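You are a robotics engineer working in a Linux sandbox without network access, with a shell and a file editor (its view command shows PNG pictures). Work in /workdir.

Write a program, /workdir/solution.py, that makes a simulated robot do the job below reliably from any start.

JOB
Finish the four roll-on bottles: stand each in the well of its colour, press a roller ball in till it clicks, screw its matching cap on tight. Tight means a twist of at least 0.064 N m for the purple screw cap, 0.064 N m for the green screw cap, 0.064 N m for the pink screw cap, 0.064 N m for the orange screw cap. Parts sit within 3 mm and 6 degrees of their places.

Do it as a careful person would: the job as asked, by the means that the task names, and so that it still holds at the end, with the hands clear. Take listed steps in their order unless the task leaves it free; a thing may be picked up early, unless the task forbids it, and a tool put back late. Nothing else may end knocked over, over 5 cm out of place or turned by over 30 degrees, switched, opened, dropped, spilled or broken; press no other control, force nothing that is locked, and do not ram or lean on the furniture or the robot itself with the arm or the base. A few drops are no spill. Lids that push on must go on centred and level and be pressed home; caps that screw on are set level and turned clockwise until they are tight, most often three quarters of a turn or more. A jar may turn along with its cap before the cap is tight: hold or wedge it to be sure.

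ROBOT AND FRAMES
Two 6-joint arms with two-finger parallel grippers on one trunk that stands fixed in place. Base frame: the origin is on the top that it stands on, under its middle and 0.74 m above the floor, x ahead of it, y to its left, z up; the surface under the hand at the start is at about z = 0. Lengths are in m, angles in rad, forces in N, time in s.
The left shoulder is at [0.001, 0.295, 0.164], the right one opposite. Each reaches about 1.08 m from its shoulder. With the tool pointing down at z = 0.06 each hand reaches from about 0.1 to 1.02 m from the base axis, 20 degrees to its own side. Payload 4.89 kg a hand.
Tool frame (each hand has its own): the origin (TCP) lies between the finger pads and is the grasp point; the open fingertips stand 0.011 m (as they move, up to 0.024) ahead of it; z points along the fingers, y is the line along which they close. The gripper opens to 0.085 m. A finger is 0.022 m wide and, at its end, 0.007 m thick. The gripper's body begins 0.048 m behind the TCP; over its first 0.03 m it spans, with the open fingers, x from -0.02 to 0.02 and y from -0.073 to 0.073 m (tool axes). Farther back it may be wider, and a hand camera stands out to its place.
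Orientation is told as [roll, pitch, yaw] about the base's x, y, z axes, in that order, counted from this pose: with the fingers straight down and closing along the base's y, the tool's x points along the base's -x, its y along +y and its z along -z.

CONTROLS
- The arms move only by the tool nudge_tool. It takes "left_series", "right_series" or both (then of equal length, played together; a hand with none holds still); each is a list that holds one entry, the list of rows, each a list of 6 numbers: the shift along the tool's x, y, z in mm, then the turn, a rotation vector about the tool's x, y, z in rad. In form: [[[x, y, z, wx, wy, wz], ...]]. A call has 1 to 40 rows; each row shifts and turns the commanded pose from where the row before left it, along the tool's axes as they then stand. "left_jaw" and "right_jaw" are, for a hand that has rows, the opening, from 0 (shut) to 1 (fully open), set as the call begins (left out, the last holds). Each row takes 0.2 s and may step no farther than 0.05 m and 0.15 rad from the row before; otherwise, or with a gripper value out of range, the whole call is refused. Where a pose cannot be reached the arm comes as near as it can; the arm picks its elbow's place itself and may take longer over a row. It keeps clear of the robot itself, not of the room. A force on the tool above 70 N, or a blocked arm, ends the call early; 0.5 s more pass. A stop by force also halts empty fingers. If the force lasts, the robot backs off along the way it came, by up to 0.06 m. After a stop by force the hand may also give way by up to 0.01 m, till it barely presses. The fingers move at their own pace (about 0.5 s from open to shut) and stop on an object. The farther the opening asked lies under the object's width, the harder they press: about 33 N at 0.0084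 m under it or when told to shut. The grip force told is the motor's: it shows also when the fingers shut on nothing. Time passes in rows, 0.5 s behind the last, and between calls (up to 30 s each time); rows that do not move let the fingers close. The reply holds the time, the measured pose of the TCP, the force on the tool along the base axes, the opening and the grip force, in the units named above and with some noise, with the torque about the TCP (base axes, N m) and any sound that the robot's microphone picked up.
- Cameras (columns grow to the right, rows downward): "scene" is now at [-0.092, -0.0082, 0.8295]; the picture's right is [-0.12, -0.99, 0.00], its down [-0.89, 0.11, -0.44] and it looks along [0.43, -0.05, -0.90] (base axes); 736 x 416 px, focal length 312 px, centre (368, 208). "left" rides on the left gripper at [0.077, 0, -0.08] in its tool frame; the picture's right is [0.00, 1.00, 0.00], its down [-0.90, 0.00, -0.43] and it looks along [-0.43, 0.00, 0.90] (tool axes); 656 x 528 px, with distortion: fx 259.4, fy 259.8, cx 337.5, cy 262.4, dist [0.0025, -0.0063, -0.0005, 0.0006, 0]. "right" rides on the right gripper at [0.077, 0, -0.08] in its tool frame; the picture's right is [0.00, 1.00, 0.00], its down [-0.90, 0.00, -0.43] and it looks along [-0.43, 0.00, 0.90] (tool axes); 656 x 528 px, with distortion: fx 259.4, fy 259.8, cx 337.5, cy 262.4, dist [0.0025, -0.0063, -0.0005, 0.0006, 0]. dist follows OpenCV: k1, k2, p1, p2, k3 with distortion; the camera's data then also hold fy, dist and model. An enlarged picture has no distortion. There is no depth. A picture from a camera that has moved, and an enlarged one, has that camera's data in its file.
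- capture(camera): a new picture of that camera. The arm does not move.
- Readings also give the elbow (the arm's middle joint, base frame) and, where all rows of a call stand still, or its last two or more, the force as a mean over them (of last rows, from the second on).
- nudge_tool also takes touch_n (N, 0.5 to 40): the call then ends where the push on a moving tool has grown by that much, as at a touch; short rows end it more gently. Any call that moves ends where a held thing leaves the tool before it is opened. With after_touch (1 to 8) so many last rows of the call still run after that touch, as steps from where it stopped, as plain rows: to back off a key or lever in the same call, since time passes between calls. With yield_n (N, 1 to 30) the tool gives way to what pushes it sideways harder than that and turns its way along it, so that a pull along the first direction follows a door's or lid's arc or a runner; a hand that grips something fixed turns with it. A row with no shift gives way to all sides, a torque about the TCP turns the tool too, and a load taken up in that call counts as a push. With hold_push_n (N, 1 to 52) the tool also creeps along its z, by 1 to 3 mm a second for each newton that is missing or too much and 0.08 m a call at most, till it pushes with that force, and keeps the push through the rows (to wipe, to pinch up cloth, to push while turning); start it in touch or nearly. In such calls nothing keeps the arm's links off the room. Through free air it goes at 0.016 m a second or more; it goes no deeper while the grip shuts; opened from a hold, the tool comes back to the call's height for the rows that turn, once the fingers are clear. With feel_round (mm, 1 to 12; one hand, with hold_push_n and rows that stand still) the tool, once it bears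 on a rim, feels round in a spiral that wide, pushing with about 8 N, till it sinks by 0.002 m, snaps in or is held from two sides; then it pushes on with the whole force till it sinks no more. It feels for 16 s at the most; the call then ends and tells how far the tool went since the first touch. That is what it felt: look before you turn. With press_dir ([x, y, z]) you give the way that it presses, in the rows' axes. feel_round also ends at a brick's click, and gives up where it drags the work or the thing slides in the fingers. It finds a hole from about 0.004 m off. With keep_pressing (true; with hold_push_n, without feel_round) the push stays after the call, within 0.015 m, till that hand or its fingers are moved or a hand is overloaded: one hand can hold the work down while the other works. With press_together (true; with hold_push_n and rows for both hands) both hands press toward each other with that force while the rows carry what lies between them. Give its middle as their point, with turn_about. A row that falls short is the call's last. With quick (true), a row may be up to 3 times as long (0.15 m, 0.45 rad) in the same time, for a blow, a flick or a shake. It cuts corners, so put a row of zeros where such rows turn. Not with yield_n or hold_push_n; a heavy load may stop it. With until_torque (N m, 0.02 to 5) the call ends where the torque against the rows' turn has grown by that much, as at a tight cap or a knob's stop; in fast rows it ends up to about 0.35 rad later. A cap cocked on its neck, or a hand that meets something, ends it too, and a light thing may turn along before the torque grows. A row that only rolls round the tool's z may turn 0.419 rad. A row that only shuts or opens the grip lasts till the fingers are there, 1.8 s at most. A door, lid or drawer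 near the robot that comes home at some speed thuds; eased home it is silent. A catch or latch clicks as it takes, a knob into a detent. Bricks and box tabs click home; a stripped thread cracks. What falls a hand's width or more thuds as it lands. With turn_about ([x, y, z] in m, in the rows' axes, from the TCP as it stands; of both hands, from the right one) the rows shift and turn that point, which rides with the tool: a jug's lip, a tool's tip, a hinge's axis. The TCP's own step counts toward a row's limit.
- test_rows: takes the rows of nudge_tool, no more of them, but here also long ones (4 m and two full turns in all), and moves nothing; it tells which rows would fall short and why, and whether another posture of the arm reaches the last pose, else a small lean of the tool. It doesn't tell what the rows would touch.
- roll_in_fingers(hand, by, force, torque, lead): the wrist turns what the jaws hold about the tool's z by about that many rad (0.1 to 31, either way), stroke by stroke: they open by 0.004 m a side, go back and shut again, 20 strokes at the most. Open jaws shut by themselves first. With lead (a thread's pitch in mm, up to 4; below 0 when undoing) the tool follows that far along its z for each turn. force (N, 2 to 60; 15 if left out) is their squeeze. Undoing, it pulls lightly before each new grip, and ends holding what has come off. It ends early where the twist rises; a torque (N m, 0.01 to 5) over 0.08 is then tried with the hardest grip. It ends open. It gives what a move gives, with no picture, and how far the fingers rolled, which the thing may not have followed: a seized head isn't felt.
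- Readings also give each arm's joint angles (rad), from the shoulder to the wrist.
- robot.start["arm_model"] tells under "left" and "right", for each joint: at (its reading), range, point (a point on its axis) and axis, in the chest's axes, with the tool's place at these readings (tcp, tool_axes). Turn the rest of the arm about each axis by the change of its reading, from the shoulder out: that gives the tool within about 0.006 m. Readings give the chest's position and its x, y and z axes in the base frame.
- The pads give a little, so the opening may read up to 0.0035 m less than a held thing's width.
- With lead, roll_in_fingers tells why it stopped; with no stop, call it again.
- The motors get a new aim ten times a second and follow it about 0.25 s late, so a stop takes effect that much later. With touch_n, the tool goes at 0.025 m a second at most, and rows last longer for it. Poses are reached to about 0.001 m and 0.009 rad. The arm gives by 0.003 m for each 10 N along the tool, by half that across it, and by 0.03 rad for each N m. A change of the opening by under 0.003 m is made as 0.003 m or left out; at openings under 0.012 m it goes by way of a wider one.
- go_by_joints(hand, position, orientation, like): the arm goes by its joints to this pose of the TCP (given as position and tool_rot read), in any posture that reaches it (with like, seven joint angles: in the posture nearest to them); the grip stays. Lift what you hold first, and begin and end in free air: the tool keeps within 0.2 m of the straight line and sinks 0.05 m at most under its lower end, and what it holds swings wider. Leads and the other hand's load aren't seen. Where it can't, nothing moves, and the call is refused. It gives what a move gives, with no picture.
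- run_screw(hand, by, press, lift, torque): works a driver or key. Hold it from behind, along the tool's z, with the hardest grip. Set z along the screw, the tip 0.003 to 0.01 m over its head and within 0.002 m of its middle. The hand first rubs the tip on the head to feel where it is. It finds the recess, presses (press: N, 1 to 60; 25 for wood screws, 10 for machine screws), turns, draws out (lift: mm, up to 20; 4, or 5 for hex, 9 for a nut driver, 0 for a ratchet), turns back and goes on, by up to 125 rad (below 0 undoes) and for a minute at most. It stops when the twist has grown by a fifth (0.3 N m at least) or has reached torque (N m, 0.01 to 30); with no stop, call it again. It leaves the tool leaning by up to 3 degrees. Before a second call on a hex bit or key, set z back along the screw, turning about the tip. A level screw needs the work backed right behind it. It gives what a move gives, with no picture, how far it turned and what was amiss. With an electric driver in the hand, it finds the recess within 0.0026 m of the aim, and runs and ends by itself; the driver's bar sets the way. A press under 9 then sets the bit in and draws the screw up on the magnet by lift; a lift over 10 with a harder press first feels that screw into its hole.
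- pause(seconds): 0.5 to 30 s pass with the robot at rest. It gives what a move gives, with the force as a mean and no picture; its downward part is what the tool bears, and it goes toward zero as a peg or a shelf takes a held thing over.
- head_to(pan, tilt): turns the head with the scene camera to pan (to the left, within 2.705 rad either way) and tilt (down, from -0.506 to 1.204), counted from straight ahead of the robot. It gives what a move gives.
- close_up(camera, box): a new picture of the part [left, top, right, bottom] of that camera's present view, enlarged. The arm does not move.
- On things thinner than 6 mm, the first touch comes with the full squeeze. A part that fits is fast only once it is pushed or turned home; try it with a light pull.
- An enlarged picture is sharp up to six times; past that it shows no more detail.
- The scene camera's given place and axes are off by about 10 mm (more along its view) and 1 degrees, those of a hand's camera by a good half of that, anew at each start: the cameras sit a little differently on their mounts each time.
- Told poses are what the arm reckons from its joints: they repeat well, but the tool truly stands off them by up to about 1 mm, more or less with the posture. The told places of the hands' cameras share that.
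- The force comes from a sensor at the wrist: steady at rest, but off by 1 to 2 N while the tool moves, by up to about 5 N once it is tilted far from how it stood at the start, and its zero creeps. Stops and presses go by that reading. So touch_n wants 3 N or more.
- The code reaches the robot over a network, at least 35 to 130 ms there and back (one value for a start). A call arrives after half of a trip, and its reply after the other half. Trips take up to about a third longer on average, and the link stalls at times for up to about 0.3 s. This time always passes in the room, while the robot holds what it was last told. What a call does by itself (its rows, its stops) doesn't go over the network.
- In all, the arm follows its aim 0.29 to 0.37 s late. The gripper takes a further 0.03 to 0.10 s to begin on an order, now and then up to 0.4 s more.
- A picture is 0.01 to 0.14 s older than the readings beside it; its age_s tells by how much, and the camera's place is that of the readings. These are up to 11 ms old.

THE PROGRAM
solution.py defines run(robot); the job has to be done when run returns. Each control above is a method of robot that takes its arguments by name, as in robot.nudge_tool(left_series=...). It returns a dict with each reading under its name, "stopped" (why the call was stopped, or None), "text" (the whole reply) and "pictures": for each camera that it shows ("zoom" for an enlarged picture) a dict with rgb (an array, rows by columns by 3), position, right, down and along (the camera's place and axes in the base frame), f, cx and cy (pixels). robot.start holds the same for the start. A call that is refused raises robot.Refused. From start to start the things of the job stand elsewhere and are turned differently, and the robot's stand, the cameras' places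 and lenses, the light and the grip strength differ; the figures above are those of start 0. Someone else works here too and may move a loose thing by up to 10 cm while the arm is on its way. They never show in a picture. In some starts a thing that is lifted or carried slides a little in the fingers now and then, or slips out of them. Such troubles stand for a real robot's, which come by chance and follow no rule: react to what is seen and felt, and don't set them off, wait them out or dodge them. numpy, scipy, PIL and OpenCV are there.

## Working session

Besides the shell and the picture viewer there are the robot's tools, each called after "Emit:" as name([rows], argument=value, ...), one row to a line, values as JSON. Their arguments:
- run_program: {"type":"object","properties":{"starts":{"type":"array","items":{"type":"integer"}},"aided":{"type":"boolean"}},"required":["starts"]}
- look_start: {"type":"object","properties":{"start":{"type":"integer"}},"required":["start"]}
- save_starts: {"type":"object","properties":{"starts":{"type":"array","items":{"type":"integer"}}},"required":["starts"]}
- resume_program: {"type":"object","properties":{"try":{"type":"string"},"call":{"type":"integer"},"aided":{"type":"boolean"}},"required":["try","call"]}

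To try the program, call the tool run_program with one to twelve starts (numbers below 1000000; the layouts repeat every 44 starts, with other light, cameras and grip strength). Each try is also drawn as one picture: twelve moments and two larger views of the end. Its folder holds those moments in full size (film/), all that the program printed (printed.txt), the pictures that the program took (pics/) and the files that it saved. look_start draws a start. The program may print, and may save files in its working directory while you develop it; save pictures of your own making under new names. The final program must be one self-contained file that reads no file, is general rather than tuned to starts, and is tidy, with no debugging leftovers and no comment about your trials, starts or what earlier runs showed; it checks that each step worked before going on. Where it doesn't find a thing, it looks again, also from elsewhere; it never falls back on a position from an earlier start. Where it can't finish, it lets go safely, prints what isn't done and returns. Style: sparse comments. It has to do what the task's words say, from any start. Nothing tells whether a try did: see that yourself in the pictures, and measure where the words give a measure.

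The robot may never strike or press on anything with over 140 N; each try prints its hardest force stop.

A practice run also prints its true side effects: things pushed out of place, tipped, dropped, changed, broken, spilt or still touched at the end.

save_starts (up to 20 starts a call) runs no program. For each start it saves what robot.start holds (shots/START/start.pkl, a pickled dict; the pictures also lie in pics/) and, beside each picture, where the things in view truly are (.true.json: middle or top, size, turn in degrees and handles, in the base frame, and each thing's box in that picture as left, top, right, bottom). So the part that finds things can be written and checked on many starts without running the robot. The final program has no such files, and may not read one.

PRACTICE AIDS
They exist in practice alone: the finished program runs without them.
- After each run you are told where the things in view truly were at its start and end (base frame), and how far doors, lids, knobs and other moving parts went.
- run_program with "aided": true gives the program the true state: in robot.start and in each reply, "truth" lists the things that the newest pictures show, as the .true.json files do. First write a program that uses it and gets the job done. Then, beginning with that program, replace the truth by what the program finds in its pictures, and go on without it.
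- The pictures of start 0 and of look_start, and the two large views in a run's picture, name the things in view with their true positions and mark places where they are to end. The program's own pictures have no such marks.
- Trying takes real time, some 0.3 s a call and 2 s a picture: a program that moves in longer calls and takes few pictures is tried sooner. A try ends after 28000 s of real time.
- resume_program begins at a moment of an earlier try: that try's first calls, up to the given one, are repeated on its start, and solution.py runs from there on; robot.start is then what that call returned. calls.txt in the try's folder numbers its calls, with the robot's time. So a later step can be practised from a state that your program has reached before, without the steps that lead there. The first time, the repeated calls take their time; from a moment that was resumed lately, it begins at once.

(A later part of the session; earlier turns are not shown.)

```bash
cd /workdir; cat src/c_vision.py
```

```text
# ---------------------------------------------------------------- pictures

HUES = {"purple": (243, 292, 0.33), "green": (68, 158, 0.24), "pink": (298, 357, 0.19), "orange": (17, 48, 0.68)}


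def ramp(x, middle, width):
    return np.clip(0.5 + (x - middle) / width, 0, 1)


@dataclass
class Picture:
    rgb: np.ndarray
    pose: Pose
    f: float
    centre: np.ndarray

    def pixels(self, local):
        return self.centre + self.f * local[..., :2] / np.maximum(local[..., 2:], 0.01)

    def project(self, points):
        return self.pixels(self.pose.to_local(points))

    def on_level(self, pixel, z):
        ray = self.pose.R @ np.r_[(pixel - self.centre) / self.f, 1]
        return self.pose.p + ray * (z - self.pose.p[2]) / min(ray[2], -0.01)

    def scale_at(self, point):
        return self.f / max(self.pose.to_local(point)[2], 0.01)

    def shows(self, pixels, border=1):
        return ((pixels > border) & (pixels < np.array(self.rgb.shape[1::-1]) - 1 - border)).all(-1)

    @cached_property
    def smooth(self):
        return cv2.GaussianBlur(self.rgb.astype(np.float32) + 2, (0, 0), 1.0)

    @staticmethod
    def surroundings(channel):
        coarse = cv2.resize(np.minimum(channel, 255).astype(np.uint8), None, fx=0.1, fy=0.1, interpolation=cv2.INTER_AREA)
        return cv2.resize(np.float32(cv2.medianBlur(coarse, 31)), channel.shape[::-1])

    @cached_property
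    def tints(self):
        """For each shade, how much each pixel looks like it, from 0 to 1."""
        hue, saturation, value = cv2.split(cv2.cvtColor(self.smooth, cv2.COLOR_RGB2HSV))
        light = value / self.surroundings(value)

        def within(low, high):
            return ramp((high - low) / 2 - np.abs((hue - (low + high) / 2 + 180) % 360 - 180), 0, 8)

        tints = {name: within(low, high) * ramp(saturation, least, 0.16) for name, (low, high, least) in HUES.items()}
        tints["orange"] = within(*HUES["orange"][:2]) * ramp(saturation + 0.12 * np.log2(light), 0.7, 0.2)
        for name, least in zip(COLOURS, (0.2, 0.15, 0.45, 0.35)):
            tints[name] *= ramp(light, least, 0.25)
        tints["glass"] = within(335, 394) * ramp(saturation, 0.2, 0.2) * ramp(-light, -0.7, 0.3) * (1 - tints["pink"])
        pale = self.smooth.min(-1)
        tints["white"] = ramp(np.log(pale / self.surroundings(pale)), 0.45, 1.0)
        return tints

    def blobs(self, shade, z):
        """Middle pixel, place on the level z and area there of each patch of a shade."""
        mask = cv2.morphologyEx((self.tints[shade] > 0.5).astype(np.uint8), cv2.MORPH_CLOSE, np.ones((3, 3)))
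        found = []
        for contour in cv2.findContours(mask, cv2.RETR_EXTERNAL, cv2.CHAIN_APPROX_SIMPLE)[0]:
            moments = cv2.moments(cv2.convexHull(contour))
            if moments["m00"] > 6:
                pixel = np.array([moments["m10"], moments["m01"]]) / moments["m00"]
                place = self.on_level(pixel, z)
                found.append((pixel, place, moments["m00"] / self.scale_at(place) ** 2))
        return found


def sample(image, pixels):
    grid = pixels.reshape(len(pixels), -1, 2).astype(np.float32)
    values = cv2.remap(image, grid, None, cv2.INTER_LINEAR, borderMode=cv2.BORDER_REPLICATE)
    return values.reshape(pixels.shape[:-1] + image.shape[2:])


def cuboid(x, y, z):
    return np.array(list(product(x, y, z)), float) * MM


def rings(radius, *levels):
    return np.concatenate([turn("z", np.arange(32) * np.pi / 16) @ [radius, 0, z] for z in levels]) * MM


BOTTLE_GLASS = [cuboid((-12.3, 12.3), (-12.3, 12.3), (-35.3, 20.3)), rings(8.8, 20, 35.5)]
BOTTLE_LABEL = cuboid([12.6], (-10.3, 10.3), (-22.8, 17.2))
BLOCK_LABELS = [cuboid((-23.1, 23.1), (-8.1, 8.1), [0]) + [x, LABEL_Y, BLOCK_TOP] for x in WELL_X]


def patches(thing, eye):
    """The convex parts of a thing that show from eye: (shade, points in the thing's frame)."""
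    if thing.kind == "cap":
        return [(thing.shade, rings(12, -15.5, 15.5))]
    if thing.kind == "ball":
        parts = [rings(7, 8)] if thing.attitude == "upright" else [rings(7, -1, 8), rings(8, -3, -1), rings(6, -11, -3)]
        return [("white", part) for part in parts] + [("glass", np.r_[rings(4.5, 8), rings(2.5, 11.2)])]
    eye = thing.pose.to_local(eye)
    faces = [R for R in turn("z", np.arange(4) * np.pi / 2) if unit(eye - 0.0125 * R[:, 0]) @ R[:, 0] > 0.1]
    return [("glass", part) for part in BOTTLE_GLASS] + [(thing.shade, BOTTLE_LABEL @ R.T) for R in faces]


def outline(picture, frame, parts, count=56):
    """Points spread along the joint outline of convex parts, with their outward normals in the picture."""
    corners = [picture.pixels(frame.to_world(part)).astype(np.float32) for part in parts]
    points, normals = [], []
    for part, pixels in zip(parts, corners):
        hull = cv2.convexHull(pixels, returnPoints=False)[:, 0]
        ahead = np.roll(hull, -1)
        sides = pixels[ahead] - pixels[hull]
        lengths = np.linalg.norm(sides, axis=1)
        stops = (np.arange(count) + 0.5) / count * lengths.sum()
        k = np.searchsorted(np.cumsum(lengths), stops)
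        share = (1 - (np.cumsum(lengths)[k] - stops) / lengths[k])[:, None]
        outward = unit(sides[k, ::-1] * [1, -1])
        others = [cv2.convexHull(other) for other in corners if other is not pixels]
        free = [all(cv2.pointPolygonTest(other, tuple(pixel), False) < 0 for other in others)
                for pixel in pixels[hull[k]] + share * sides[k] + outward]
        points.append((part[hull[k]] + share * (part[ahead[k]] - part[hull[k]]))[free])
        normals.append(outward[free])
    return np.concatenate(points), np.concatenate(normals)


def find_edges(picture, shade, local, normals, reach):
    """Looks along the normals for where a shade ends: the pixels, which of them are clear, and the scale."""
    pixels, scale = picture.pixels(local), picture.f / max(local[:, 2].mean(), 0.02)
    gap = int(np.clip(0.0012 * scale, 3, 10))
    half = int(2 * max(reach * scale, 2)) + gap
    steps = np.arange(-half, half + 1) / 2
    lines = pixels[:, None] + steps[:, None] * normals[:, None]
    tint, colour = sample(picture.tints[shade], lines), sample(picture.smooth, lines)
    drop = np.maximum(tint[:, :-2 * gap] - tint[:, 2 * gap:], 0)
    response = drop * np.linalg.norm(colour[:, 2:] - colour[:, :-2], axis=-1)[:, gap - 1:1 - gap]
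    peak = response.argmax(1)
    near = response ** 4 * (np.abs(np.arange(response.shape[1]) - peak[:, None]) <= 3) + 1e-12
    targets = pixels + (near @ steps[gap:-gap] / near.sum(1))[:, None] * normals
    return targets, (drop[np.arange(len(peak)), peak] > 0.2) & picture.shows(targets, gap), scale


def fit_edges(pictures, parts, place, start, reaches, stiffness, lowest=-1.0):
    """Adjusts the numbers x till the parts' outlines, from the height lowest up, meet the edges in the pictures.

    place(x) gives the parts' frame as each camera sees it. Also returns the share of the outlines that fit."""
    x = np.array(start, float)
    for reach in reaches:
        found, total = [], 0
        for (k, frame), shade in product(enumerate(place(x)), {shade for shade, _ in parts}):
            points, normals = outline(pictures[k], frame, [part for name, part in parts if name == shade])
            targets, good, scale = find_edges(pictures[k], shade, frame.to_world(points), normals, reach)
            good &= points[:, 2] > lowest
            total += (points[:, 2] > lowest).sum()
            found.append((k, points[good], targets[good], normals[good] / scale / MM))

        def misses(y):
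            frames = place(y)
            return np.concatenate([((pictures[k].pixels(frames[k].to_world(points)) - targets) * normals).sum(1)
                                   for k, points, targets, normals in found])

        x = least_squares(lambda y: np.r_[misses(y), (y - start) * stiffness], x, loss="cauchy",
                          f_scale=0.15 * reach / MM, x_scale=1 / np.array(stiffness), max_nfev=15).x
    return x, (np.abs(misses(x)) < 0.6).sum() / total


# ---------------------------------------------------------------- the block and the leaflet

def find_labels(picture):
    """The pixels of the block's labels, by their colour's index: at least three in a row at the wells' pitch."""
    blobs = [[(pixel, place) for pixel, place, area in picture.blobs(colour, BLOCK_TOP) if 2e-4 < area < 11e-4]
             for colour in COLOURS]
    best = {}
    for first, last in ((0, 3), (0, 2), (1, 3)):
        for (_, a), (_, b) in product(blobs[first], blobs[last]):
            pitch = (b - a) / (last - first)
            if abs(np.linalg.norm(pitch) / 0.056 - 1) < 0.09 and pitch[1] < 0:
                row = {k: pixel for k in range(4) for pixel, place in blobs[k]
                       if np.linalg.norm(place - a - (k - first) * pitch) < 0.005}
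                best = max(best, row, key=len)
    return best if len(best) >= 3 else {}


def block_from_labels(picture, labels):
    places = np.array([picture.on_level(pixel, BLOCK_TOP) for pixel in labels.values()])
    (dx, dy), (x, y) = np.polyfit(WELL_X[list(labels)], places[:, :2], 1)
    return flat_pose(x, y, 0, np.arctan2(dy, dx)) @ flat_pose(0, -LABEL_Y, 0, 0)


def small_motion(x):
    return Pose(x[:3], Rotation.from_rotvec(x[3:]).as_matrix())


def calibrate(pictures, site):
    """The block's pose, the camera's offset from its told pose, and how well both fit the pictures."""
    labels = [find_labels(picture) for picture in pictures]
    stiffness = np.array([10, 10, 10, 1, 30, 30, 30, 15, 15, 15.0])

    def place(x):
        return [(picture.pose @ small_motion(x[4:])).inverse() @ flat_pose(*x[:4]) for picture in pictures]

    def misses(x):
        return np.concatenate([picture.pixels(frame.to_world(BLOCK_LABELS[k].mean(0))) - pixel
                               for picture, frame, row in zip(pictures, place(x), labels) for k, pixel in row.items()]
                              + [(x - start) * stiffness])

    start = np.r_[site.p, site.yaw, np.zeros(6)]
    x = least_squares(misses, start, loss="soft_l1", x_scale=1 / stiffness).x
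    x, share = fit_edges(pictures, list(zip(COLOURS, BLOCK_LABELS)), place, x, (0.003, 0.0015, 0.001), stiffness)
    return flat_pose(*x[:4]), small_motion(x[4:]), share


def find_leaflet(picture, site):
    """The middle of the pale sheet's lower edge, and how clearly its edges stand out from the table."""
    wood = (picture.smooth[..., 0] - picture.smooth[..., 2]) / picture.smooth.sum(-1)
    slope = np.array([0, np.cos(LEAFLET_SLOPE), np.sin(LEAFLET_SLOPE)])
    lower = [([x, 0, 0.002], [0, 0.002, 0]) for x in np.linspace(-0.2, 0.2, 41)]
    sides = [([0.21 * side, 0, 0.002] + up * slope, [-0.002 * side, 0, 0])
             for side in (-1, 1) for up in np.linspace(0.003, 0.06, 12)]
    points, inward = np.array(lower + sides).transpose(1, 0, 2)

    def best_of(*ranges):
        grid = np.array(list(product(*ranges)))
        shift, R = np.c_[grid[:, :2], np.zeros(len(grid))][:, None], turn("z", grid[:, 2]).transpose(0, 2, 1)
        outside, inside = (picture.project(site.to_world((points + sign * inward) @ R + shift)) for sign in (-1, 1))
        contrast = np.clip(sample(wood, outside) - sample(wood, inside), -0.08, 0.08) * picture.shows(outside)
        return grid[contrast.mean(1).argmax()], contrast.mean(1).max() / 0.08

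    (_, y, yaw), _ = best_of([0], np.arange(0.16, 0.225, 0.002), np.arange(-0.1, 0.1, 0.008))
    around = np.linspace(-1, 1, 9)
    (x, rise, yaw), _ = best_of(np.arange(-0.16, 0.16, 0.002), y + np.arange(-0.014, 0.015, 0.002), [yaw])
    (x, y, yaw), contrast = best_of(x + 0.003 * around, rise + 0.003 * around, yaw + 0.01 * around)
    return site @ flat_pose(x, y, 0, yaw), contrast


# ---------------------------------------------------------------- bottles, balls and caps

SURFACES = {BLOCK_TOP: (0, 0, 0.12, 0.04), RACK_TOP: (0.235, 0.09, 0.09, 0.0125),
            BOARD_TOP: (0, 0.02, 0.35, 0.135), 0.0: (0, 0, 9, 9)}


def may_rest_on(site, point, level):
    """Whether that level is the topmost surface under the point, give or take a few millimetres."""
    x, y, _ = site.to_local(point)
    inside = {top: min(dx - abs(x - mx), dy - abs(y - my)) for top, (mx, my, dx, dy) in SURFACES.items()}
    return inside[level] > -0.006 and all(depth < 0.006 for top, depth in inside.items() if top > level)


def stencil(picture, thing, shrink, origin):
    """Weights that reward a thing's shades inside its outline and count them against it just outside."""
    canvas = np.zeros((141, 141), np.uint8)
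    for shade, points in patches(thing, picture.pose.p):
        pixels = (picture.project(thing.pose.to_world(points)) + 0.5) * shrink - 0.5 - origin
        corners = cv2.convexHull((8 * pixels).round().astype(np.int32))
        cv2.fillConvexPoly(canvas, corners, 1 if shade == "glass" else 2, shift=3)
    rim = (cv2.dilate(canvas, np.ones((7, 7))) > 0) & (canvas == 0)
    weights = {thing.shade: (canvas == 2) - 0.5 * (canvas == 1) - 0.5 * rim, "glass": 0.5 * (canvas == 1)}
    return weights, (canvas == 2).sum() + 0.5 * (canvas == 1).sum()


def sharpness(picture, thing):
    """How much of a thing's silhouette runs along sharp changes in the picture, from 0 to 1."""
    parts = patches(thing, picture.pose.p)
    points, normals = outline(picture, picture.pose.inverse() @ thing.pose,
                              [part for shade, part in parts if shade == parts[0][0]])
    steps = np.linspace(-1, 1, 7) * max(0.0012 * picture.scale_at(thing.pose.p), 3)
    pixels = picture.project(thing.pose.to_world(points))
    colour = np.log(sample(picture.smooth, pixels[:, None] + steps[:, None] * normals[:, None]) + 12)
    change = np.linalg.norm(colour[:, 2:] - colour[:, :-2], axis=-1)
    return ramp(change.max(1) - change.min(1), 0.15, 0.2).mean()


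def recognise(picture, site, index, pixel, kinds):
    """The thing of one of these kinds that best explains what is near a pixel, and its score up to 1."""
    shrink = min(1.0, 1000 / picture.scale_at(picture.on_level(pixel, 0.03)))
    maps = {shade: np.pad(cv2.resize(tint, None, fx=shrink, fy=shrink, interpolation=cv2.INTER_AREA), 120)
            for shade, tint in picture.tints.items()}
    origin = (np.clip(pixel, 0, picture.rgb.shape[1::-1]) * shrink).astype(int) - 70

    def match(thing, slack):
        weights, total = stencil(picture, thing, shrink, origin)
        (x, y), size = origin + 120 - slack, 141 + 2 * slack
        response = sum(cv2.matchTemplate(maps[shade][y:y + size, x:x + size], np.float32(weight), cv2.TM_CCORR)
                       for shade, weight in weights.items())
        _, gain, _, spot = cv2.minMaxLoc(response)
        return gain / max(total, 1), (np.array(spot) - slack) / shrink

    results = [(0.0, None)]
    for kind, lying, level in product(kinds, (False, True), SURFACES):
        socket = kind == "ball" and not lying and level == RACK_TOP
        height = site.p[2] + (SOCKETS[0, 2] if socket else level + HALF[kind][0 if lying else 2])
        if not may_rest_on(site, picture.on_level(pixel, height), level):
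            continue

        def resting(yaw, shift=0):
            return Thing(kind, index, (lying_pose if lying else flat_pose)(*picture.on_level(pixel + shift, height), yaw))

        span = (180 if kind == "cap" else 360) if lying else 90 if kind == "bottle" else 1
        trials = [(*match(resting(yaw), 18), yaw) for yaw in np.radians(np.arange(0, span, 10))]
        _, shift, yaw = max(trials, key=lambda trial: trial[0])
        first = resting(yaw, shift)
        for guess in [first, reversed_thing(first)] if lying and kind != "cap" else [first]:
            thing, share = refine(picture, guess)
            results.append(((match(thing, 0)[0] + 2 * share + 2 * sharpness(picture, thing)) / 5, thing))
    return max(results, key=lambda result: result[0])[::-1]


def reversed_thing(thing):
    """The same thing end for end, with its coloured part staying in place."""
    shift = {"bottle": 2 * BOTTLE_LABEL[:, 2].mean(), "ball": -0.003, "cap": 0.0}[thing.kind]
    return replace(thing, pose=thing.pose @ Pose(shift * UP, turn("x", np.pi)))


def adjust(picture, thing, pose, stiffness, lowest=-1.0):
    """Fits pose(x), starting at the thing's own, to its edges."""
    parts = [part for part in patches(thing, picture.pose.p) if part[0] != "glass"]
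    if not parts:
        return thing, 0.0
    x, share = fit_edges([picture], parts, lambda x: [picture.pose.inverse() @ pose(x)], np.zeros(len(stiffness)),
                         (0.004, 0.002, 0.001), stiffness, lowest)
    return replace(thing, pose=pose(x)), share


def refine(picture, thing, lowest=-1.0):
    """A resting thing can shift and turn on its surface."""
    return adjust(picture, thing, lambda x: Pose(thing.pose.p + [x[0], x[1], 0], turn("z", x[2]) @ thing.pose.R),
                  [50, 50, 1], lowest)


def refine_held(picture, tool, load):
    """A held thing can slide over the pads and swivel between them."""
    thing, share = adjust(picture, replace(load, pose=tool @ load.pose),
                          lambda x: tool @ Pose(load.pose.p + [x[0], 0, x[1]], turn("y", x[2]) @ load.pose.R), [80, 80, 3])
    return replace(load, pose=tool.inverse() @ thing.pose), share


def orient_cap(picture, cap):
    """The cap with z toward its closed end, going by the end in view; None if that end shows too little."""
    eye = cap.pose.to_local(picture.pose.p)
    end = np.sign(eye[2])
    value = picture.smooth.max(-1)
    middle, rim = (np.median(sample(value, picture.project(cap.pose.to_world(points))))
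                   for points in (np.r_[rings(3, 15.5 * end), rings(6, 15.5 * end)], rings(10.3, 15.5 * end)))
    if unit(eye - end * HALF["cap"][2] * UP)[2] * end < 0.3 or 0.75 < middle / rim < 0.87:
        return None
    return cap if (middle / rim > 0.8) == (end > 0) else reversed_thing(cap)
```

```bash
cd /workdir; cat src/d_move.py src/e_look.py
```

```text
# ---------------------------------------------------------------- moving the arms

class Arms:
    """Keeps the commanded poses and what is known of the workplace, and moves without collisions."""

    def __init__(self, robot):
        self.robot = robot
        self.reading = robot.start
        self.commanded = {hand: self.measured(hand) for hand in SIDE}
        self.opening = {hand: self.width(hand) for hand in SIDE}
        self.load = {hand: None for hand in SIDE}
        self.site = self.leaflet = None
        self.things = {}
        self.heard = ""
        self.rng = np.random.default_rng(0)

    def measured(self, hand):
        R = Rotation.from_euler("xyz", self.reading[hand + "_tool_rot"]).as_matrix() @ tool_rotation(0.0)
        return Pose(np.array(self.reading[hand + "_position"], float), R)

    def width(self, hand):
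        return self.reading[hand + "_width"]

    def joints(self, hand):
        return joints_at(hand, [self.measured(hand)])[0]

    def obstacles(self, hand, skip=(), other_arm=False):
        boxes = fixed_obstacles(self.site, self.leaflet) + [column(OTHER[hand])]
        boxes += [thing_box(thing) for key, thing in self.things.items() if key not in skip]
        return boxes + (arm_obstacles(OTHER[hand], self.joints(OTHER[hand])) if other_arm else [])

    def spheres(self, hand, opening=None):
        spheres = hand_spheres(self.opening[hand])
        if opening is not None:
            spheres = np.r_[spheres, hand_spheres(opening)]
        load = self.load[hand]
        return spheres if load is None else np.r_[spheres, thing_spheres(load.kind, load.pose)]

    def rows(self, hand, poses):
        steps = [a.inverse() @ b for a, b in zip([self.commanded[hand]] + poses, poses)]
        return [[*map(float, step.p / MM), *map(float, Rotation.from_matrix(step.R).as_rotvec())] for step in steps]

    def follow(self, hand, poses, opening=None, **options):
        """Plays the poses as rows; returns why the move stopped, or None."""
        if opening is not None:
            self.opening[hand] = opening
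            options[hand + "_jaw"] = float(np.clip(opening / 0.085, 0, 1))
        for start in range(0, len(poses), 40):
            part = poses[start:start + 40]
            self.reading = self.robot.nudge_tool(**{hand + "_series": [self.rows(hand, part)]}, **options)
            self.heard += "".join(line for line in self.reading["text"].splitlines() if line.startswith("heard"))
            if self.reading["stopped"]:
                self.commanded[hand] = self.measured(hand)
                return self.reading["stopped"]
            self.commanded[hand] = part[-1]
        return None

    def resync(self, hand):
        """In free air the measured pose scatters round the commanded one, so it corrects its drift."""
        told, reckoned = self.measured(hand), self.commanded[hand]
        distance, angle = apart(told, reckoned)
        if distance > 0.01 or angle > 0.04:
            self.commanded[hand] = told
            raise Trouble(f"the {hand} arm fell short of its goal")
        error = Rotation.from_matrix(reckoned.R.T @ told.R).as_rotvec()
        self.commanded[hand] = Pose(reckoned.p + 0.7 * (told.p - reckoned.p),
                                    reckoned.R @ Rotation.from_rotvec(0.4 * error).as_matrix())

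    def glide(self, hand, goal, opening=None, step=0.045):
        stopped = self.follow(hand, straight(self.commanded[hand], goal, step), opening)
        if stopped:
            raise Trouble(stopped)
        self.resync(hand)

    def set_jaws(self, hand, opening):
        self.follow(hand, [self.commanded[hand]], opening)

    def route(self, hand, goal, opening=None, skip=()):
        obstacles = self.obstacles(hand, skip, other_arm=True)
        for _ in range(3):
            route = plan_route(hand, self.commanded[hand], goal, self.spheres(hand, opening), obstacles, self.rng)
            if route is None or len(route) < 4:
                return route
            rows = self.rows(hand, route[1::2] + route[-1:] if len(route) > 40 else route)[:40]
            if "fall short" not in self.robot.test_rows(**{hand + "_series": [rows]})["text"]:
                return route
            obstacles = obstacles[:2] + [(pose, half, radius + 0.006) for pose, half, radius in obstacles[2:]]
        return None

    def travel(self, hand, route, opening=None):
        stopped = self.follow(hand, route, opening)
        if stopped:
            raise Trouble(stopped)
        self.resync(hand)

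    def go(self, hand, goal, opening=None, then=(), skip=()):
        """Takes a hand to the goal, first parking the other arm clear of it and of the poses that follow."""
        self.park(OTHER[hand], [goal, *then])
        route = self.route(hand, goal, opening, skip)
        if route is None:
            self.park(OTHER[hand], [goal, *then, self.commanded[hand]], wanted=0.2)
            route = self.route(hand, goal, opening, skip)
        if route is None:
            raise NoWay(f"no clear way for the {hand} hand")
        self.travel(hand, route, opening)

    def park(self, hand, poses, wanted=0.04):
        """Unless it already is, moves an arm well clear of the other hand's poses and of the block."""
        other = OTHER[hand]
        over_block = Pose(self.site.p + 0.2 * UP, tool_rotation(0.0))
        busy = [shape for q in joints_at(other, [*poses, over_block]) if not np.isnan(q).any()
                for shape in arm_obstacles(other, q)]
        now = self.joints(hand)
        stands = np.array([now] + [[swing, lift, reach - lift, reach, np.pi / 2, 0] for swing, lift, reach in
                                   product(np.arange(-1.2, 0.7, 0.3), (-0.75, -0.45, -0.15), (1.05, 1.35, 1.65))])
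        spheres = hand_spheres(0.085)
        room = self.room_for(hand, stands, busy)
        if room[0] > wanted:
            return
        safe = clearance(hand, stands, spheres, self.obstacles(hand, other_arm=True)) > 0.02
        cost = 0.02 * np.abs(stands - now)[:, :3].max(-1) - np.minimum(room, max(wanted, 0.12))
        for k in [k for k in np.argsort(cost) if safe[k] and room[k] > room[0] + 0.005][:4]:
            route = self.route(hand, Pose(*forward(hand, stands[k])[:2]))
            if route:
                return self.travel(hand, route)

    @staticmethod
    def room_for(hand, q, obstacles):
        p, _, links = forward(hand, q)
        links = links + [(links[-1][1], p, 0.08)]
        share = np.linspace(0, 1, 7)[:, None, None]
        return np.min([distances(a + share * (b - a), obstacles).min((0, 2)) - radius for a, b, radius in links], 0)


# ---------------------------------------------------------------- looking

def around(point, radius):
    return point + cuboid((-1, 1), (-1, 1), (-1, 1)) / MM * radius


def as_picture(shot):
    R = Rotation.from_matrix(np.c_[shot["right"], shot["down"], shot["along"]]).as_matrix()
    return Picture(shot["rgb"], Pose(np.array(shot["position"], float), R), shot["f"], np.array([shot["cx"], shot["cy"]]) - 0.5)


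class Eyes(Arms):
    """Finds the block, the leaflet and the loose things, and keeps their places up to date."""

    def __init__(self, robot):
        super().__init__(robot)
        self.lens = {camera: as_picture(shot) for camera, shot in robot.start["pictures"].items()}
        self.mount = {hand: self.measured(hand).inverse() @ self.lens[hand].pose for hand in SIDE}
        self.offset = {camera: small_motion(np.zeros(6)) for camera in self.lens}
        self.block = {}
        self.fitted = set()
        self.last_place = {}

    def look(self, camera, points=None):
        """An undistorted picture that just holds the points, or the camera's whole view."""
        view = self.lens[camera]
        if camera in SIDE:
            view = replace(view, pose=self.measured(camera) @ self.mount[camera] @ self.offset[camera])
        size = np.array(view.rgb.shape[1::-1])
        low, high = (0 * size, size) if points is None else np.clip(np.percentile(view.project(points), [0, 100], 0), 0, size)
        half = size / 2 * max(((high - low) / size).max(), 1 / 6)
        middle = np.clip((low + high) / 2, half, size - half)
        reply = self.robot.close_up(camera=camera, box=[int(round(v)) for v in (*(middle - half), *(middle + half))])
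        picture = as_picture(reply["pictures"]["zoom"])
        return replace(picture, pose=picture.pose @ self.offset[camera])

    def take_view(self, hand, target, yaws, distances, aheads=(0.2,), aside=0.0, margin=0.015):
        """Brings a hand's camera to where it sees the target clear of the fingers; False if there is no such place."""
        views = []
        for distance, tilt, yaw, ahead in product(distances, (0, 0.3, -0.3, 0.6), yaws, aheads):
            R = tool_rotation(yaw, tilt)
            ray = unit(np.array([-np.tan(ahead), np.tan(aside), 1]))
            views.append(Pose(target - R @ (distance * ray + self.mount[hand].p), R))
        spheres = self.spheres(hand)
        gaps = clearance(hand, joints_at(hand, views), spheres, self.obstacles(hand))
        for view in [view for view, gap in zip(views, gaps) if gap > margin and lowest_point(view, spheres) > 0.095][:3]:
            try:
                self.go(hand, view)
                return True
            except NoWay:
                continue
        return False

    def find_block(self):
        region = cuboid((100, 450), (-270, 290), [48])
        for attempt in range(4):
            for camera, points in (("scene", region), ("scene", None), ("left", None), ("right", None)):
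                picture = self.look(camera, points)
                labels = find_labels(picture)
                if labels:
                    self.site = block_from_labels(picture, labels)
                    return
            for hand in SIDE:
                self.glide(hand, self.commanded[hand].moved([-0.02, 0.03 * SIDE[hand], 0.05]))
        raise Trouble("the block with the wells was not found")

    def measure_block(self, hand):
        """Views of the block from four sides give its place for this arm and the true seat of its camera."""
        facing, side = self.site.yaw + np.pi / 2, SIDE[hand]
        middle = self.site.to_world([0, LABEL_Y, BLOCK_TOP])
        for distance in (0.25, 0.29, 0.33):
            self.offset[hand] = small_motion(np.zeros(6))
            pictures = []
            for yaw, aside in ((0, 0.45), (-1.1, 0.3), (0, -0.4), (1.0, -0.3)):
                yaws = facing + side * yaw * np.array([1, 0.7, 0.4])
                if self.take_view(hand, middle, yaws, (distance, distance + 0.05), (0.15, 0.0), -side * aside, 0.035):
                    pictures.append(self.look(hand, self.site.to_world(cuboid((-140, 140), (-65, 10), [48]))))
            pictures = [picture for picture in pictures if find_labels(picture)]
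            if len(pictures) >= 3:
                block, self.offset[hand], share = calibrate(pictures, self.site)
                if share > 0.7:
                    self.block[hand] = self.site = block
                    return
        raise Trouble(f"the {hand} camera could not measure the block")

    def measure_leaflet(self):
        facing = self.site.yaw + np.pi / 2
        for hand, distance in product(SIDE, (0.33, 0.4)):
            if self.take_view(hand, self.site.to_world([0, 0.19, 0]), [facing], [distance], (0.42, 0.52)):
                leaflet, contrast = find_leaflet(self.look(hand), self.block[hand])
                if contrast > 0.3:
                    self.leaflet = leaflet
                    return

    def is_explained(self, picture, pixel, shade):
        """Whether a pixel shows something that is already known to have that shade."""
        hulls = [thing.pose.to_world(cuboid(*np.outer(HALF[thing.kind] / MM + 2, [-1, 1])))
                 for thing in self.things.values() if thing.shade == shade or shade == "white"]
        hulls += [self.site.to_world(label) for label, colour in zip(BLOCK_LABELS, COLOURS) if shade in (colour, "white")]
        if self.leaflet:
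            sheet = self.leaflet @ Pose(np.zeros(3), turn("x", LEAFLET_SLOPE))
            hulls.append(sheet.to_world(cuboid((-213, 213), (-3, 200), [0])))
        return any(cv2.pointPolygonTest(cv2.convexHull(picture.project(hull).astype(np.float32)), tuple(pixel), True) > -1
                   for hull in hulls)

    def note(self, picture, thing):
        """Records a thing. Which end of a cap is open has to be seen, now or in an earlier picture."""
        known = self.things.get(thing.key)
        if thing.kind == "cap":
            oriented = orient_cap(picture, thing)
            same = known and known.ends_known and np.linalg.norm(known.pose.p - thing.pose.p) < 0.02
            agreement = known.pose.R[:, 2] @ thing.pose.R[:, 2] if same else 0
            if oriented is None and abs(agreement) > 0.85:
                oriented = thing if agreement > 0 else reversed_thing(thing)
            thing = oriented or replace(thing, ends_known=False)
        self.things[thing.key] = thing
        self.last_place[thing.key] = thing.pose.p

    def identify(self, hand, place, index, kinds):
        """Takes a close look at a place; returns the thing that is recognised there, or None."""
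        picture = self.look(hand, around(place, 0.022 if kinds == ["ball"] else 0.04))
        thing, score = recognise(picture, self.block[hand], index, picture.project(place), kinds)
        if score < 0.72 or thing.key in self.fitted:
            return None
        self.note(picture, thing)
        return self.things[thing.key]

    def scan(self, hand, ball=None):
        """Notes the bottles and caps in the hand camera's view that are new or have moved, and a lost ball."""
        overview = self.look(hand)
        wanted = [(colour, index, ["bottle", "cap"]) for index, colour in enumerate(COLOURS) if ("cap", index) not in self.fitted]
        for shade, index, kinds in wanted + ([] if ball is None else [("white", ball, ["ball"])]):
            looks = 0
            for pixel, place, area in sorted(overview.blobs(shade, 0.03), key=lambda blob: abs(np.log(blob[2] / 5e-4))):
                x, y, _ = self.site.to_local(place)
                on_table = abs(x) < 0.64 and -0.38 < y < 0.42 and np.linalg.norm(place - overview.pose.p) < 0.65
                if on_table and 7e-5 < area < 4e-3 and looks < 4 and not self.is_explained(overview, pixel, shade):
                    self.identify(hand, place, index, kinds)
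                    looks += 1

    def search(self, keys):
        """Looks over the table, place by place, till these things are found."""
        spots = [(-0.25, 0), (0.22, 0), (0, -0.15), (0, 0.1)] + list(product((-0.45, -0.2, 0.2, 0.45), (-0.2, 0.2)))
        spots = [self.site.to_world([x, y, 0]) for x, y in spots]
        if keys[0] in self.last_place:
            last = self.last_place[keys[0]] * [1, 1, 0]
            spots = [last, last] + sorted(spots, key=lambda spot: np.linalg.norm(spot - last))
        facing = self.site.yaw + np.pi / 2
        for count, spot in enumerate(spots * 2):
            missing = [key for key in keys if key not in self.things]
            if not missing:
                return
            yaws = facing + np.roll([0, 1.0, -1.0, 2.0, -2.0], 0 if keys[1:] and count < 4 else -count)
            for hand in sorted(SIDE, key=lambda hand: -SIDE[hand] * spot[1]):
                if self.take_view(hand, spot, yaws, (0.38, 0.32, 0.26)):
                    self.scan(hand, next((index for kind, index in missing if kind == "ball"), None))
                    break

    def locate(self, key):
        """The thing with that key, after looking for it and for its open end if need be."""
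        self.search([key])
        thing = self.things.get(key)
        if thing is None:
            raise Missing("it was not found")
        heading = np.arctan2(thing.pose.R[1, 2], thing.pose.R[0, 2])
        for hand, swerve in product(sorted(SIDE, key=lambda hand: -SIDE[hand] * thing.pose.p[1]), (0, 0.6, -0.6)):
            if thing.ends_known:
                break
            yaws = sorted(heading + swerve + np.array([0, np.pi]), key=lambda yaw: -np.cos(yaw))
            if self.take_view(hand, thing.pose.p, yaws, (0.24, 0.3), (0.55,)):
                thing = self.check(hand, thing)
        return thing

    def check(self, hand, thing):
        """The thing as the hand's camera sees it now; it is forgotten if it has left its place."""
        kinds = ["ball"] if thing.kind == "ball" else ["bottle", "cap"]
        seen = self.identify(hand, thing.pose.p, thing.index, kinds)
        if seen is None or seen.key != thing.key:
            del self.things[thing.key]
            self.scan(hand)
            raise Trouble("it is no longer where it was")
        return seen
```

```bash
cd /workdir; cat src/f_job.py; cat dev/wrap.py; cat dev/build.sh
```

```text
# ---------------------------------------------------------------- the job

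SEATED = {"bottle": 0.0595, "ball": 0.098, "cap": 0.098}       # height of each part's middle once it is fitted
HOVER = {"bottle": 0.04, "ball": 0.03, "cap": 0.045}
CAP_ON_NECK = 0.104
TIGHT_TWIST = 0.1


@dataclass
class Plan:
    grasp: Grasp
    purpose: str
    cost: float


class Job(Eyes):
    def run(self):
        self.find_block()
        for hand in SIDE:
            self.measure_block(hand)
        self.measure_leaflet()
        for index, socket in enumerate(SOCKETS):
            self.things["ball", index] = Thing("ball", index, self.site @ flat_pose(*socket, 0))
        self.search(list(product(("bottle", "cap"), range(4))))
        before = None
        for kind in SEATED:
            for _ in range(2):
                waiting = [(kind, index) for index in range(4) if before is None or (before, index) in self.fitted]
                for key in sorted(set(waiting) - self.fitted, key=self.urgency):
                    self.bring_home(key)
            before = kind

    def urgency(self, key):
        """Standing things go first: they are the likeliest to be in the way."""
        return key not in self.things or self.things[key].attitude != "upright", key

    def bring_home(self, key):
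        setbacks = 0
        for _ in range(12):
            try:
                if self.advance(self.locate(key)):
                    self.fitted.add(key)
                    return
            except Trouble as trouble:
                print(f"{Thing(*key, None).name}: {trouble}")
                self.empty_hands()
                setbacks += 1
                if isinstance(trouble, Missing) or setbacks > 5:
                    return

    def advance(self, thing):
        """Fits a standing thing, or else stands it up or moves it to a better place. True once it is fitted."""
        plan, thing = self.reach_for(thing)
        hand = plan.grasp.hand
        self.pick(plan.grasp, thing)
        if plan.purpose != "seat":
            self.put_down(hand, plan.purpose)
            return False
        {"bottle": self.stand_bottle, "ball": self.press_ball, "cap": self.screw_cap}[thing.kind](hand)
        return True

    # ------------------------------------------------------------ choosing a grasp

    def seat_pose(self, hand, kind, index):
        if kind == "bottle":
            return self.block[hand] @ flat_pose(WELL_X[index], 0, SEATED[kind], 0)
        bottle = self.things["bottle", index].pose
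        return flat_pose(*bottle.p[:2], self.block[hand].p[2] + SEATED[kind], bottle.yaw)

    def seat_tools(self, hand, load, start):
        """Tool poses that hold the load in its seat, with their costs, the best first."""
        count = 4 if load.kind == "bottle" else 12
        seat = self.seat_pose(hand, load.kind, load.index)
        tools = [seat @ Pose(np.zeros(3), R) @ load.pose.inverse() for R in turn("z", np.arange(count) * 2 * np.pi / count)]
        obstacles = self.obstacles(hand, [(kind, load.index) for kind in SEATED if kind == load.kind or (kind, load.index) in self.fitted])
        gaps, q = stroke_clearance(hand, tools, GRIP_WIDTH[load.kind] + 0.012, obstacles)
        costs = awkwardness(q) + 0.3 * np.abs(q - joints_at(hand, [start])).max(-1) + 250 * np.maximum(0.008 - gaps, 0)
        return sorted([(cost, tool) for cost, tool, gap in zip(costs, tools, gaps) if gap > 0.0015], key=lambda pair: pair[0])

    def choose(self, thing):
        """The best way to take a thing, whichever hand it needs."""
        for purpose in ("seat" if thing.attitude == "upright" else "tip", "shift"):
            plans = []
            for hand in SIDE:
                obstacles = self.obstacles(hand, [thing.key])
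                grasps = find_grasps(hand, thing, purpose, obstacles)
                for grasp in grasps:
                    distance, angle = apart(self.commanded[hand], grasp.tool.backed(APPROACH))
                    grasp.cost += 1.5 * distance + 0.15 * angle - 1.5 * (distance < 0.012 and angle < 0.2)
                    grasp.cost += 3 * sum(hand == other and max(apart(grasp.tool, tool)) < 0.1 for other, tool in self.failed)
                for grasp in sorted(grasps, key=lambda grasp: grasp.cost)[:6]:
                    if purpose == "seat":
                        ends = self.seat_tools(hand, replace(thing, pose=grasp.tool.inverse() @ thing.pose), grasp.tool)
                    else:
                        ends = find_rests(grasp, thing, purpose, self.site, obstacles)
                    if ends:
                        plans.append(Plan(grasp, purpose, grasp.cost + 0.3 * ends[0][0]))
                        break
            if plans:
                return min(plans, key=lambda plan: plan.cost)
        raise Missing("neither hand can get at it")

    def reach_for(self, thing):
        """Brings a hand in front of the thing, and goes by what it sees from there."""
        self.failed = []
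        looked_from = None
        for _ in range(10):
            plan = self.choose(thing)
            hand, hover = plan.grasp.hand, plan.grasp.tool.backed(APPROACH)
            distance, angle = apart(self.commanded[hand], hover)
            if looked_from == hand and distance < 0.012 and angle < 0.2:
                self.glide(hand, hover, plan.grasp.opening)
                return plan, thing
            try:
                self.go(hand, hover, plan.grasp.opening, then=[plan.grasp.tool])
            except NoWay:
                self.failed.append((hand, plan.grasp.tool))
                continue
            self.check(hand, thing)
            self.scan(hand)
            thing = self.things[thing.key]
            looked_from = hand
            if not thing.ends_known:
                thing, looked_from = self.locate(thing.key), None
        raise Trouble("no way to it was found")

    # ------------------------------------------------------------ taking and leaving

    def feel(self, hand, goal, force, step=0.002):
        """Moves straight toward the goal; True if the hand met something first."""
        stopped = self.follow(hand, straight(self.commanded[hand], goal, step), touch_n=force)
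        if stopped:
            self.check_grip(hand)
        return bool(stopped)

    def check_grip(self, hand):
        if self.load[hand] and not self.is_holding(hand):
            raise Trouble("it slipped out of the fingers")

    def is_holding(self, hand):
        return -0.0038 < self.width(hand) - self.grip_width < 0.002

    def pick(self, grasp, thing):
        hand, hover = grasp.hand, self.commanded[grasp.hand]
        self.grip_width = grasp.width
        touched = self.feel(hand, grasp.tool, 7, 0.005)
        if not touched:
            self.set_jaws(hand, 0.0)
        if touched or not self.is_holding(hand):
            self.set_jaws(hand, grasp.opening)
            self.glide(hand, hover, step=0.015)
            raise Trouble("the fingers did not close round it")
        self.opening[hand] = self.width(hand)
        held = Pose(self.measured(hand).to_local(thing.pose.p) * [1, 0, 1], grasp.tool.R.T @ thing.pose.R)
        self.load[hand] = replace(self.things.pop(thing.key), pose=held)
        self.glide(hand, self.commanded[hand].moved(0.06 * UP), step=0.015)
        self.check_grip(hand)

    def let_go(self, hand, spare=0.014):
        """Opens, notes where the load now is, and backs away."""
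        load = self.load[hand]
        self.things[load.key] = replace(load, pose=self.measured(hand) @ load.pose)
        self.last_place[load.key] = self.things[load.key].pose.p
        self.load[hand] = None
        self.set_jaws(hand, self.grip_width + spare)
        self.glide(hand, self.commanded[hand].backed(APPROACH), step=0.015)

    def put_down(self, hand, purpose):
        load, tool = self.load[hand], self.commanded[hand]
        obstacles = self.obstacles(hand)
        rests = find_rests(Grasp(hand, tool, self.grip_width, 0, 0), replace(load, pose=tool @ load.pose), purpose, self.site, obstacles)

        def next_cost(thing):
            following = "seat" if thing.attitude == "upright" else "tip"
            return min([grasp.cost for other in SIDE for grasp in find_grasps(other, thing, following, self.obstacles(other))[:1]], default=20)

        for _, rest, _ in sorted(rests[:24:3], key=lambda rest: rest[0] + next_cost(rest[2])):
            try:
                self.go(hand, rest.moved(0.05 * UP), then=[rest])
            except NoWay:
                continue
            self.check_grip(hand)
            self.glide(hand, rest.moved(0.014 * UP), step=0.015)
            self.feel(hand, rest.moved(-0.006 * UP), 4)
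            return self.let_go(hand)
        raise Trouble("there is no room to set it down")

    def empty_hands(self):
        for hand, load in self.load.items():
            if load and self.is_holding(hand):
                try:
                    self.put_down(hand, "shift")
                except Trouble as trouble:
                    print(f"{load.name}: {trouble}")
            if self.load[hand]:
                self.last_place[load.key] = self.measured(hand).p
                self.load[hand] = None
                self.set_jaws(hand, 0.05)

    # ------------------------------------------------------------ fitting

    def see_bottle(self, hand, index):
        """Measures a bottle in its well."""
        well = self.seat_pose(hand, "bottle", index)
        bottle, share = refine(self.look(hand, around(well.p + 0.01 * UP, 0.025)), Thing("bottle", index, well),
                               BLOCK_TOP - SEATED["bottle"] + 0.004)
        distance, angle = apart(bottle.pose, well)
        if share < 0.55 or distance > 0.003 or angle > 0.12:
            return False
        self.things[bottle.key] = bottle
        return True

    def line_up(self, hand):
        """Holds the load above its seat, going by how it lies in the fingers now. Returns the tool's seated pose."""
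        load = self.load[hand]
        for _, tool in self.seat_tools(hand, load, self.commanded[hand])[:4]:
            try:
                self.go(hand, tool.moved((HOVER[load.kind] + 0.02) * UP), then=[tool])
                break
            except NoWay:
                continue
        else:
            raise Trouble("there is no way to its well")
        self.check_grip(hand)
        now = self.measured(hand)
        seen, share = refine_held(self.look(hand, around(now.to_world(load.pose.p), HALF[load.kind][2] + 0.004)), now, load)
        distance, angle = apart(seen.pose, load.pose)
        if share > 0.55 and (distance > 0.0015 or angle > 0.05):
            self.load[hand] = seen
        if load.kind != "bottle":
            self.see_bottle(hand, load.index)
        seat = self.seat_pose(hand, load.kind, load.index)
        tool = Pose(seat.p, (tool @ load.pose).R) @ self.load[hand].pose.inverse()
        self.glide(hand, tool.moved((HOVER[load.kind] - 0.01) * UP), step=0.015)
        return tool

    def lower(self, hand, tool, expected, force):
        """Lowers the load till it bears; returns how far above its seat it then is."""
        above = self.commanded[hand]
        self.feel(hand, tool.moved(-0.005 * UP), force)
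        height = self.measured(hand).p[2] - tool.p[2]
        if height > expected:
            self.glide(hand, above.moved(0.03 * UP), step=0.015)
            raise Trouble("it met the rim of its seat")
        return height

    def stand_bottle(self, hand):
        index = self.load[hand].index
        self.lower(hand, self.line_up(hand), 0.004, 9)
        self.let_go(hand, 0.012)
        if not self.see_bottle(hand, index):
            raise Trouble("it does not stand in its well")

    def press_ball(self, hand):
        tool = self.line_up(hand)
        self.heard = ""
        self.lower(hand, tool, 0.006, 6)
        for force in (22, 35, 50):
            self.follow(hand, [self.commanded[hand]] * 6, hold_push_n=force)
            self.commanded[hand] = self.measured(hand)
            if "snap" in self.heard:
                break
        self.let_go(hand)

    def longest_stroke(self, hand, tool):
        """The yaw at which the hand's longest free clockwise turn about the cap begins, and its length."""
        yaws = -np.arange(128) * np.pi / 32
        poses = [Pose(tool.p, tool_rotation(yaw)) for yaw in yaws]
        q = joints_at(hand, poses)
        gaps = clearance(hand, q, hand_spheres(0.036), self.obstacles(hand, self.stack))
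        runs = [0]
        for gap in gaps[::-1]:
            runs.append(runs[-1] + 1 if gap > 0.004 else 0)
        first = int(np.argmax(runs[::-1]))
        return yaws[first], (max(runs) - 1) * np.pi / 32

    def roll(self, hand, angle, step, lead=0.0, **options):
        count = max(1, int(np.ceil(abs(angle) / step)))
        shares = np.arange(1, count + 1) / count * angle
        poses = [self.commanded[hand] @ Pose(lead * share * UP, turn("z", share)) for share in shares]
        return self.follow(hand, poses + poses[-1:] * options.pop("rest", 0), **options)

    def screw_cap(self, hand):
        index = self.load[hand].index
        self.stack = [(kind, index) for kind in SEATED]
        self.lower(hand, self.line_up(hand), CAP_ON_NECK - SEATED["cap"] + 0.004, 4)
        seat = self.seat_pose(hand, "cap", index)
        self.things["cap", index], self.load[hand] = Thing("cap", index, seat), None
        centre = seat.p + 0.023 * UP
        start, length = self.longest_stroke(hand, Pose(centre, None))
        self.park(OTHER[hand], [Pose(centre, tool_rotation(yaw)) for yaw in np.arange(6)])
        tight = False
        for stroke in range(5):
            self.set_jaws(hand, 0.036)
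            yaw = wrap(self.commanded[hand].yaw + np.pi)
            self.glide(hand, Pose(centre - 0.0015 * min(stroke, 2) * UP, tool_rotation(yaw)))
            self.roll(hand, -((start - yaw + 0.2) % (2 * np.pi) - 0.2), 0.4)
            self.set_jaws(hand, 0.0)
            if self.roll(hand, length - 0.35, 0.25, 0.00045, until_torque=0.12):
                self.roll(hand, 0.3, 0.1, rest=2)
                tight = self.reading[hand + "_ft_torque"][2] > TIGHT_TWIST
                if tight:
                    break
        self.set_jaws(hand, 0.036)
        self.glide(hand, self.commanded[hand].backed(APPROACH), step=0.015)
        if not tight:
            raise Trouble("it did not come tight")


def run(robot):
    job = Job(robot)
    try:
        job.run()
    except Trouble as trouble:
        print(trouble)
    for kind, index in product(SEATED, range(4)):
        if (kind, index) not in job.fitted:
            print(f"Not done: the {COLOURS[index]} bottle's {kind}")

import pickle as _pk, time as _time, traceback as _tb
_out = open('log.txt', 'w'); _S = dict(truth=[], t=0, n=0, shot=None); _recs = open('recs.pkl', 'wb')
_IDX = {'lav':0,'pur':0,'min':1,'gre':1,'ros':2,'pin':2,'ora':3}
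np.set_printoptions(suppress=True, precision=1, linewidth=200)
def _say(*a): print(f"{_S['t']:6.1f} #{_S['n']}", *a, file=_out, flush=True)
_print = print
def print(*a, **k):
    if 'file' not in k: _say('PRINT', *a)
    _print(*a, **k)
class _Robot:
    def __init__(s, r): s._r = r; s.start = r.start; s.Refused = r.Refused
    def __getattr__(s, name):
        def call(**k):
            o = getattr(s._r, name)(**k); _S['n'] += 1; _S['t'] = o.get('t', _S['t'])
            if name == 'close_up': _S['truth'] = o.get('truth', [])
            if name == 'test_rows' and 'fall short' in o['text']: _say('  test_rows', o['text'][:150])
            if name not in ('close_up', 'test_rows'):
                h = 'left' if 'left_series' in k else 'right'
                extra = [l[:90] for l in o['text'].split('\n') if not l.startswith(('left', 'right', 'chest', 'head', 't:'))]
                opts = {a: b for a, b in k.items() if 'series' not in a}
                if extra or set(opts) - {'left_jaw', 'right_jaw'} or _S.get('loud'):
                    _say('   ', h[0], len(k.get(h + '_series', [[]])[0]), opts, np.array(o[h + '_position']) * 1000, 'F', o[h + '_force'], 'Tz', o[h + '_ft_torque'][2], 'w', o[h + '_width'], extra)
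            return o
        return call
def _true(thing):
    c = [t for t in _S['truth'] if (thing.kind == 'ball' and 'ball' in t['name']) or (thing.kind != 'ball' and {'bottle': 'oil b', 'cap': 'screw'}[thing.kind] in t['name'] and _IDX[t['name'][:3]] == thing.index)]
    if not c: return 'no truth'
    t = min(c, key=lambda t: np.linalg.norm(thing.pose.p - t['centre']))
    return f"err {(thing.pose.p - t['centre']) / MM} tilt {t['tilt']}"
def _rec(tag, picture, **k):
    _pk.dump(dict(tag=tag, n=_S['n'], png=cv2.imencode('.png', picture.rgb)[1].tobytes(), pose=(picture.pose.p, picture.pose.R), f=picture.f, centre=picture.centre, truth=_S['truth'], **k), _recs); _recs.flush()
def _t(thing): return None if thing is None else (thing.kind, thing.index, thing.pose.p, thing.pose.R)
def _patch(owner, name, after=None, before=None):
    old = owner[name] if isinstance(owner, dict) else getattr(owner, name)
    def new(*a, **k):
        if before: before(*a, **k)
        t = _time.process_time(); r = old(*a, **k); _S['dt'] = _time.process_time() - t
        if after: after(r, *a, **k)
        return r
    owner.__setitem__(name, new) if isinstance(owner, dict) else setattr(owner, name, new)
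_G = globals()
def _a(r, picture, site, index, pixel, kinds):
    _say('  see', r[0] and (r[0].name, r[0].attitude), round(r[1], 2), _true(r[0]) if r[0] else ''); _rec('see', picture, site=(site.p, site.R), index=index, pixel=pixel, kinds=kinds, thing=_t(r[0]), score=r[1])
_patch(_G, 'recognise', _a)
def _a(r, picture, tool, load):
    d = load.pose.inverse() @ r[0].pose
    _say('  held', load.name, 'shift', (r[0].pose.p - load.pose.p) / MM, 'deg', np.degrees(apart(r[0].pose, load.pose)[1]).round(1), 'share', round(r[1], 2), 'prior', _true(replace(load, pose=tool @ load.pose)), 'fit', _true(replace(load, pose=tool @ r[0].pose)))
    _rec('held', picture, tool=(tool.p, tool.R), load=_t(load), thing=_t(replace(load, pose=tool @ r[0].pose)), score=r[1])
_patch(_G, 'refine_held', _a)
def _a(r, picture, thing, lowest=-1):
    if lowest > -1: _say('  seated', thing.name, (r[0].pose.p - thing.pose.p) / MM, np.degrees(apart(r[0].pose, thing.pose)[1]).round(1), round(r[1], 2), _true(r[0])); _rec('seated', picture, prior=_t(thing), thing=_t(r[0]), score=r[1])
_patch(_G, 'refine', _a)
def _a(r, pictures, site):
    _say('calibrate', len(pictures), r[0].p / MM, np.degrees(r[0].yaw).round(2), r[1].p / MM, np.degrees(Rotation.from_matrix(r[1].R).as_rotvec()), round(r[2], 2))
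    for p in pictures: _rec('cal', p, site=(site.p, site.R))
_patch(_G, 'calibrate', _a)
def _a(r, picture, site):
    T = [t for t in _S['truth'] if 'leaflet' in t['name']]; e = ''
    if T: e = (flat_pose(*T[0]['centre'][:2], 0, np.radians(T[0]['yaw'])) @ flat_pose(0, -0.0965, 0, 0)).inverse() @ r[0]; e = (e.p / MM, np.degrees(e.yaw).round(1))
    _say('leaflet', round(r[1], 2), e); _rec('leaflet', picture, site=(site.p, site.R))
_patch(_G, 'find_leaflet', _a)
_patch(Eyes, 'look', lambda r, s, camera, points=None: _rec('wide', r, camera=camera, site=s.site and (s.site.p, s.site.R)) if points is None else None)
_patch(Eyes, 'take_view', lambda r, s, hand, target, *a, **k: _say('  view', hand, r, s.site.to_local(target) / MM))
_patch(Job, 'choose', lambda r, s, thing: _say('  plan', thing.name, thing.attitude, r.purpose, r.grasp.hand, 'cost', round(r.cost, 1), 'down', r.grasp.tool.R[2, 2].round(2), 'cpu', round(_S['dt'], 1)))
_patch(Arms, 'route', lambda r, s, hand, goal, *a, **k: _say('  NO ROUTE', hand, goal.p / MM, round(_S['dt'], 1)) if r is None else None)
for _n in ('bring_home', 'put_down', 'stand_bottle', 'press_ball', 'screw_cap', 'search', 'empty_hands'):
    _patch(Job, _n, before=lambda s, *a, _n=_n, **k: _say(_n, *a) if _n != 'search' or any(key not in s.things for key in a[0]) else None)
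_patch(Job, 'lower', lambda r, s, *a: _say('  lowered to', round(r / MM, 1)))
_run = run
def run(robot):
    t = _time.time()
    try: _run(_Robot(robot))
    except Exception: _say(_tb.format_exc()); _print(_tb.format_exc()[-900:])
    _say('END real', round(_time.time() - t)); _print('t', _S['t'], 'calls', _S['n'], 'real', round(_time.time() - t))
#!/bin/bash
# usage: build.sh [dev] [extra file]
cd /workdir
python3 - "$@" <<'PY'
import sys
parts=[open(f'src/{n}.py').read().strip('\n') for n in ('a_head','b_plan','c_vision','d_move','e_look','f_job')]
s='\n\n\n'.join(parts)+'\n'
open('/workdir/dev/clean.py','w').write(s)
if len(sys.argv)>1: s+=open('dev/wrap.py').read()
for f in sys.argv[2:]: s+=open(f).read()
open('solution.py','w').write(s)
PY
python3 -c "import ast;ast.parse(open('/workdir/solution.py').read())" && (python3 -m pyflakes dev/clean.py 2>/dev/null; wc -l dev/clean.py)
```

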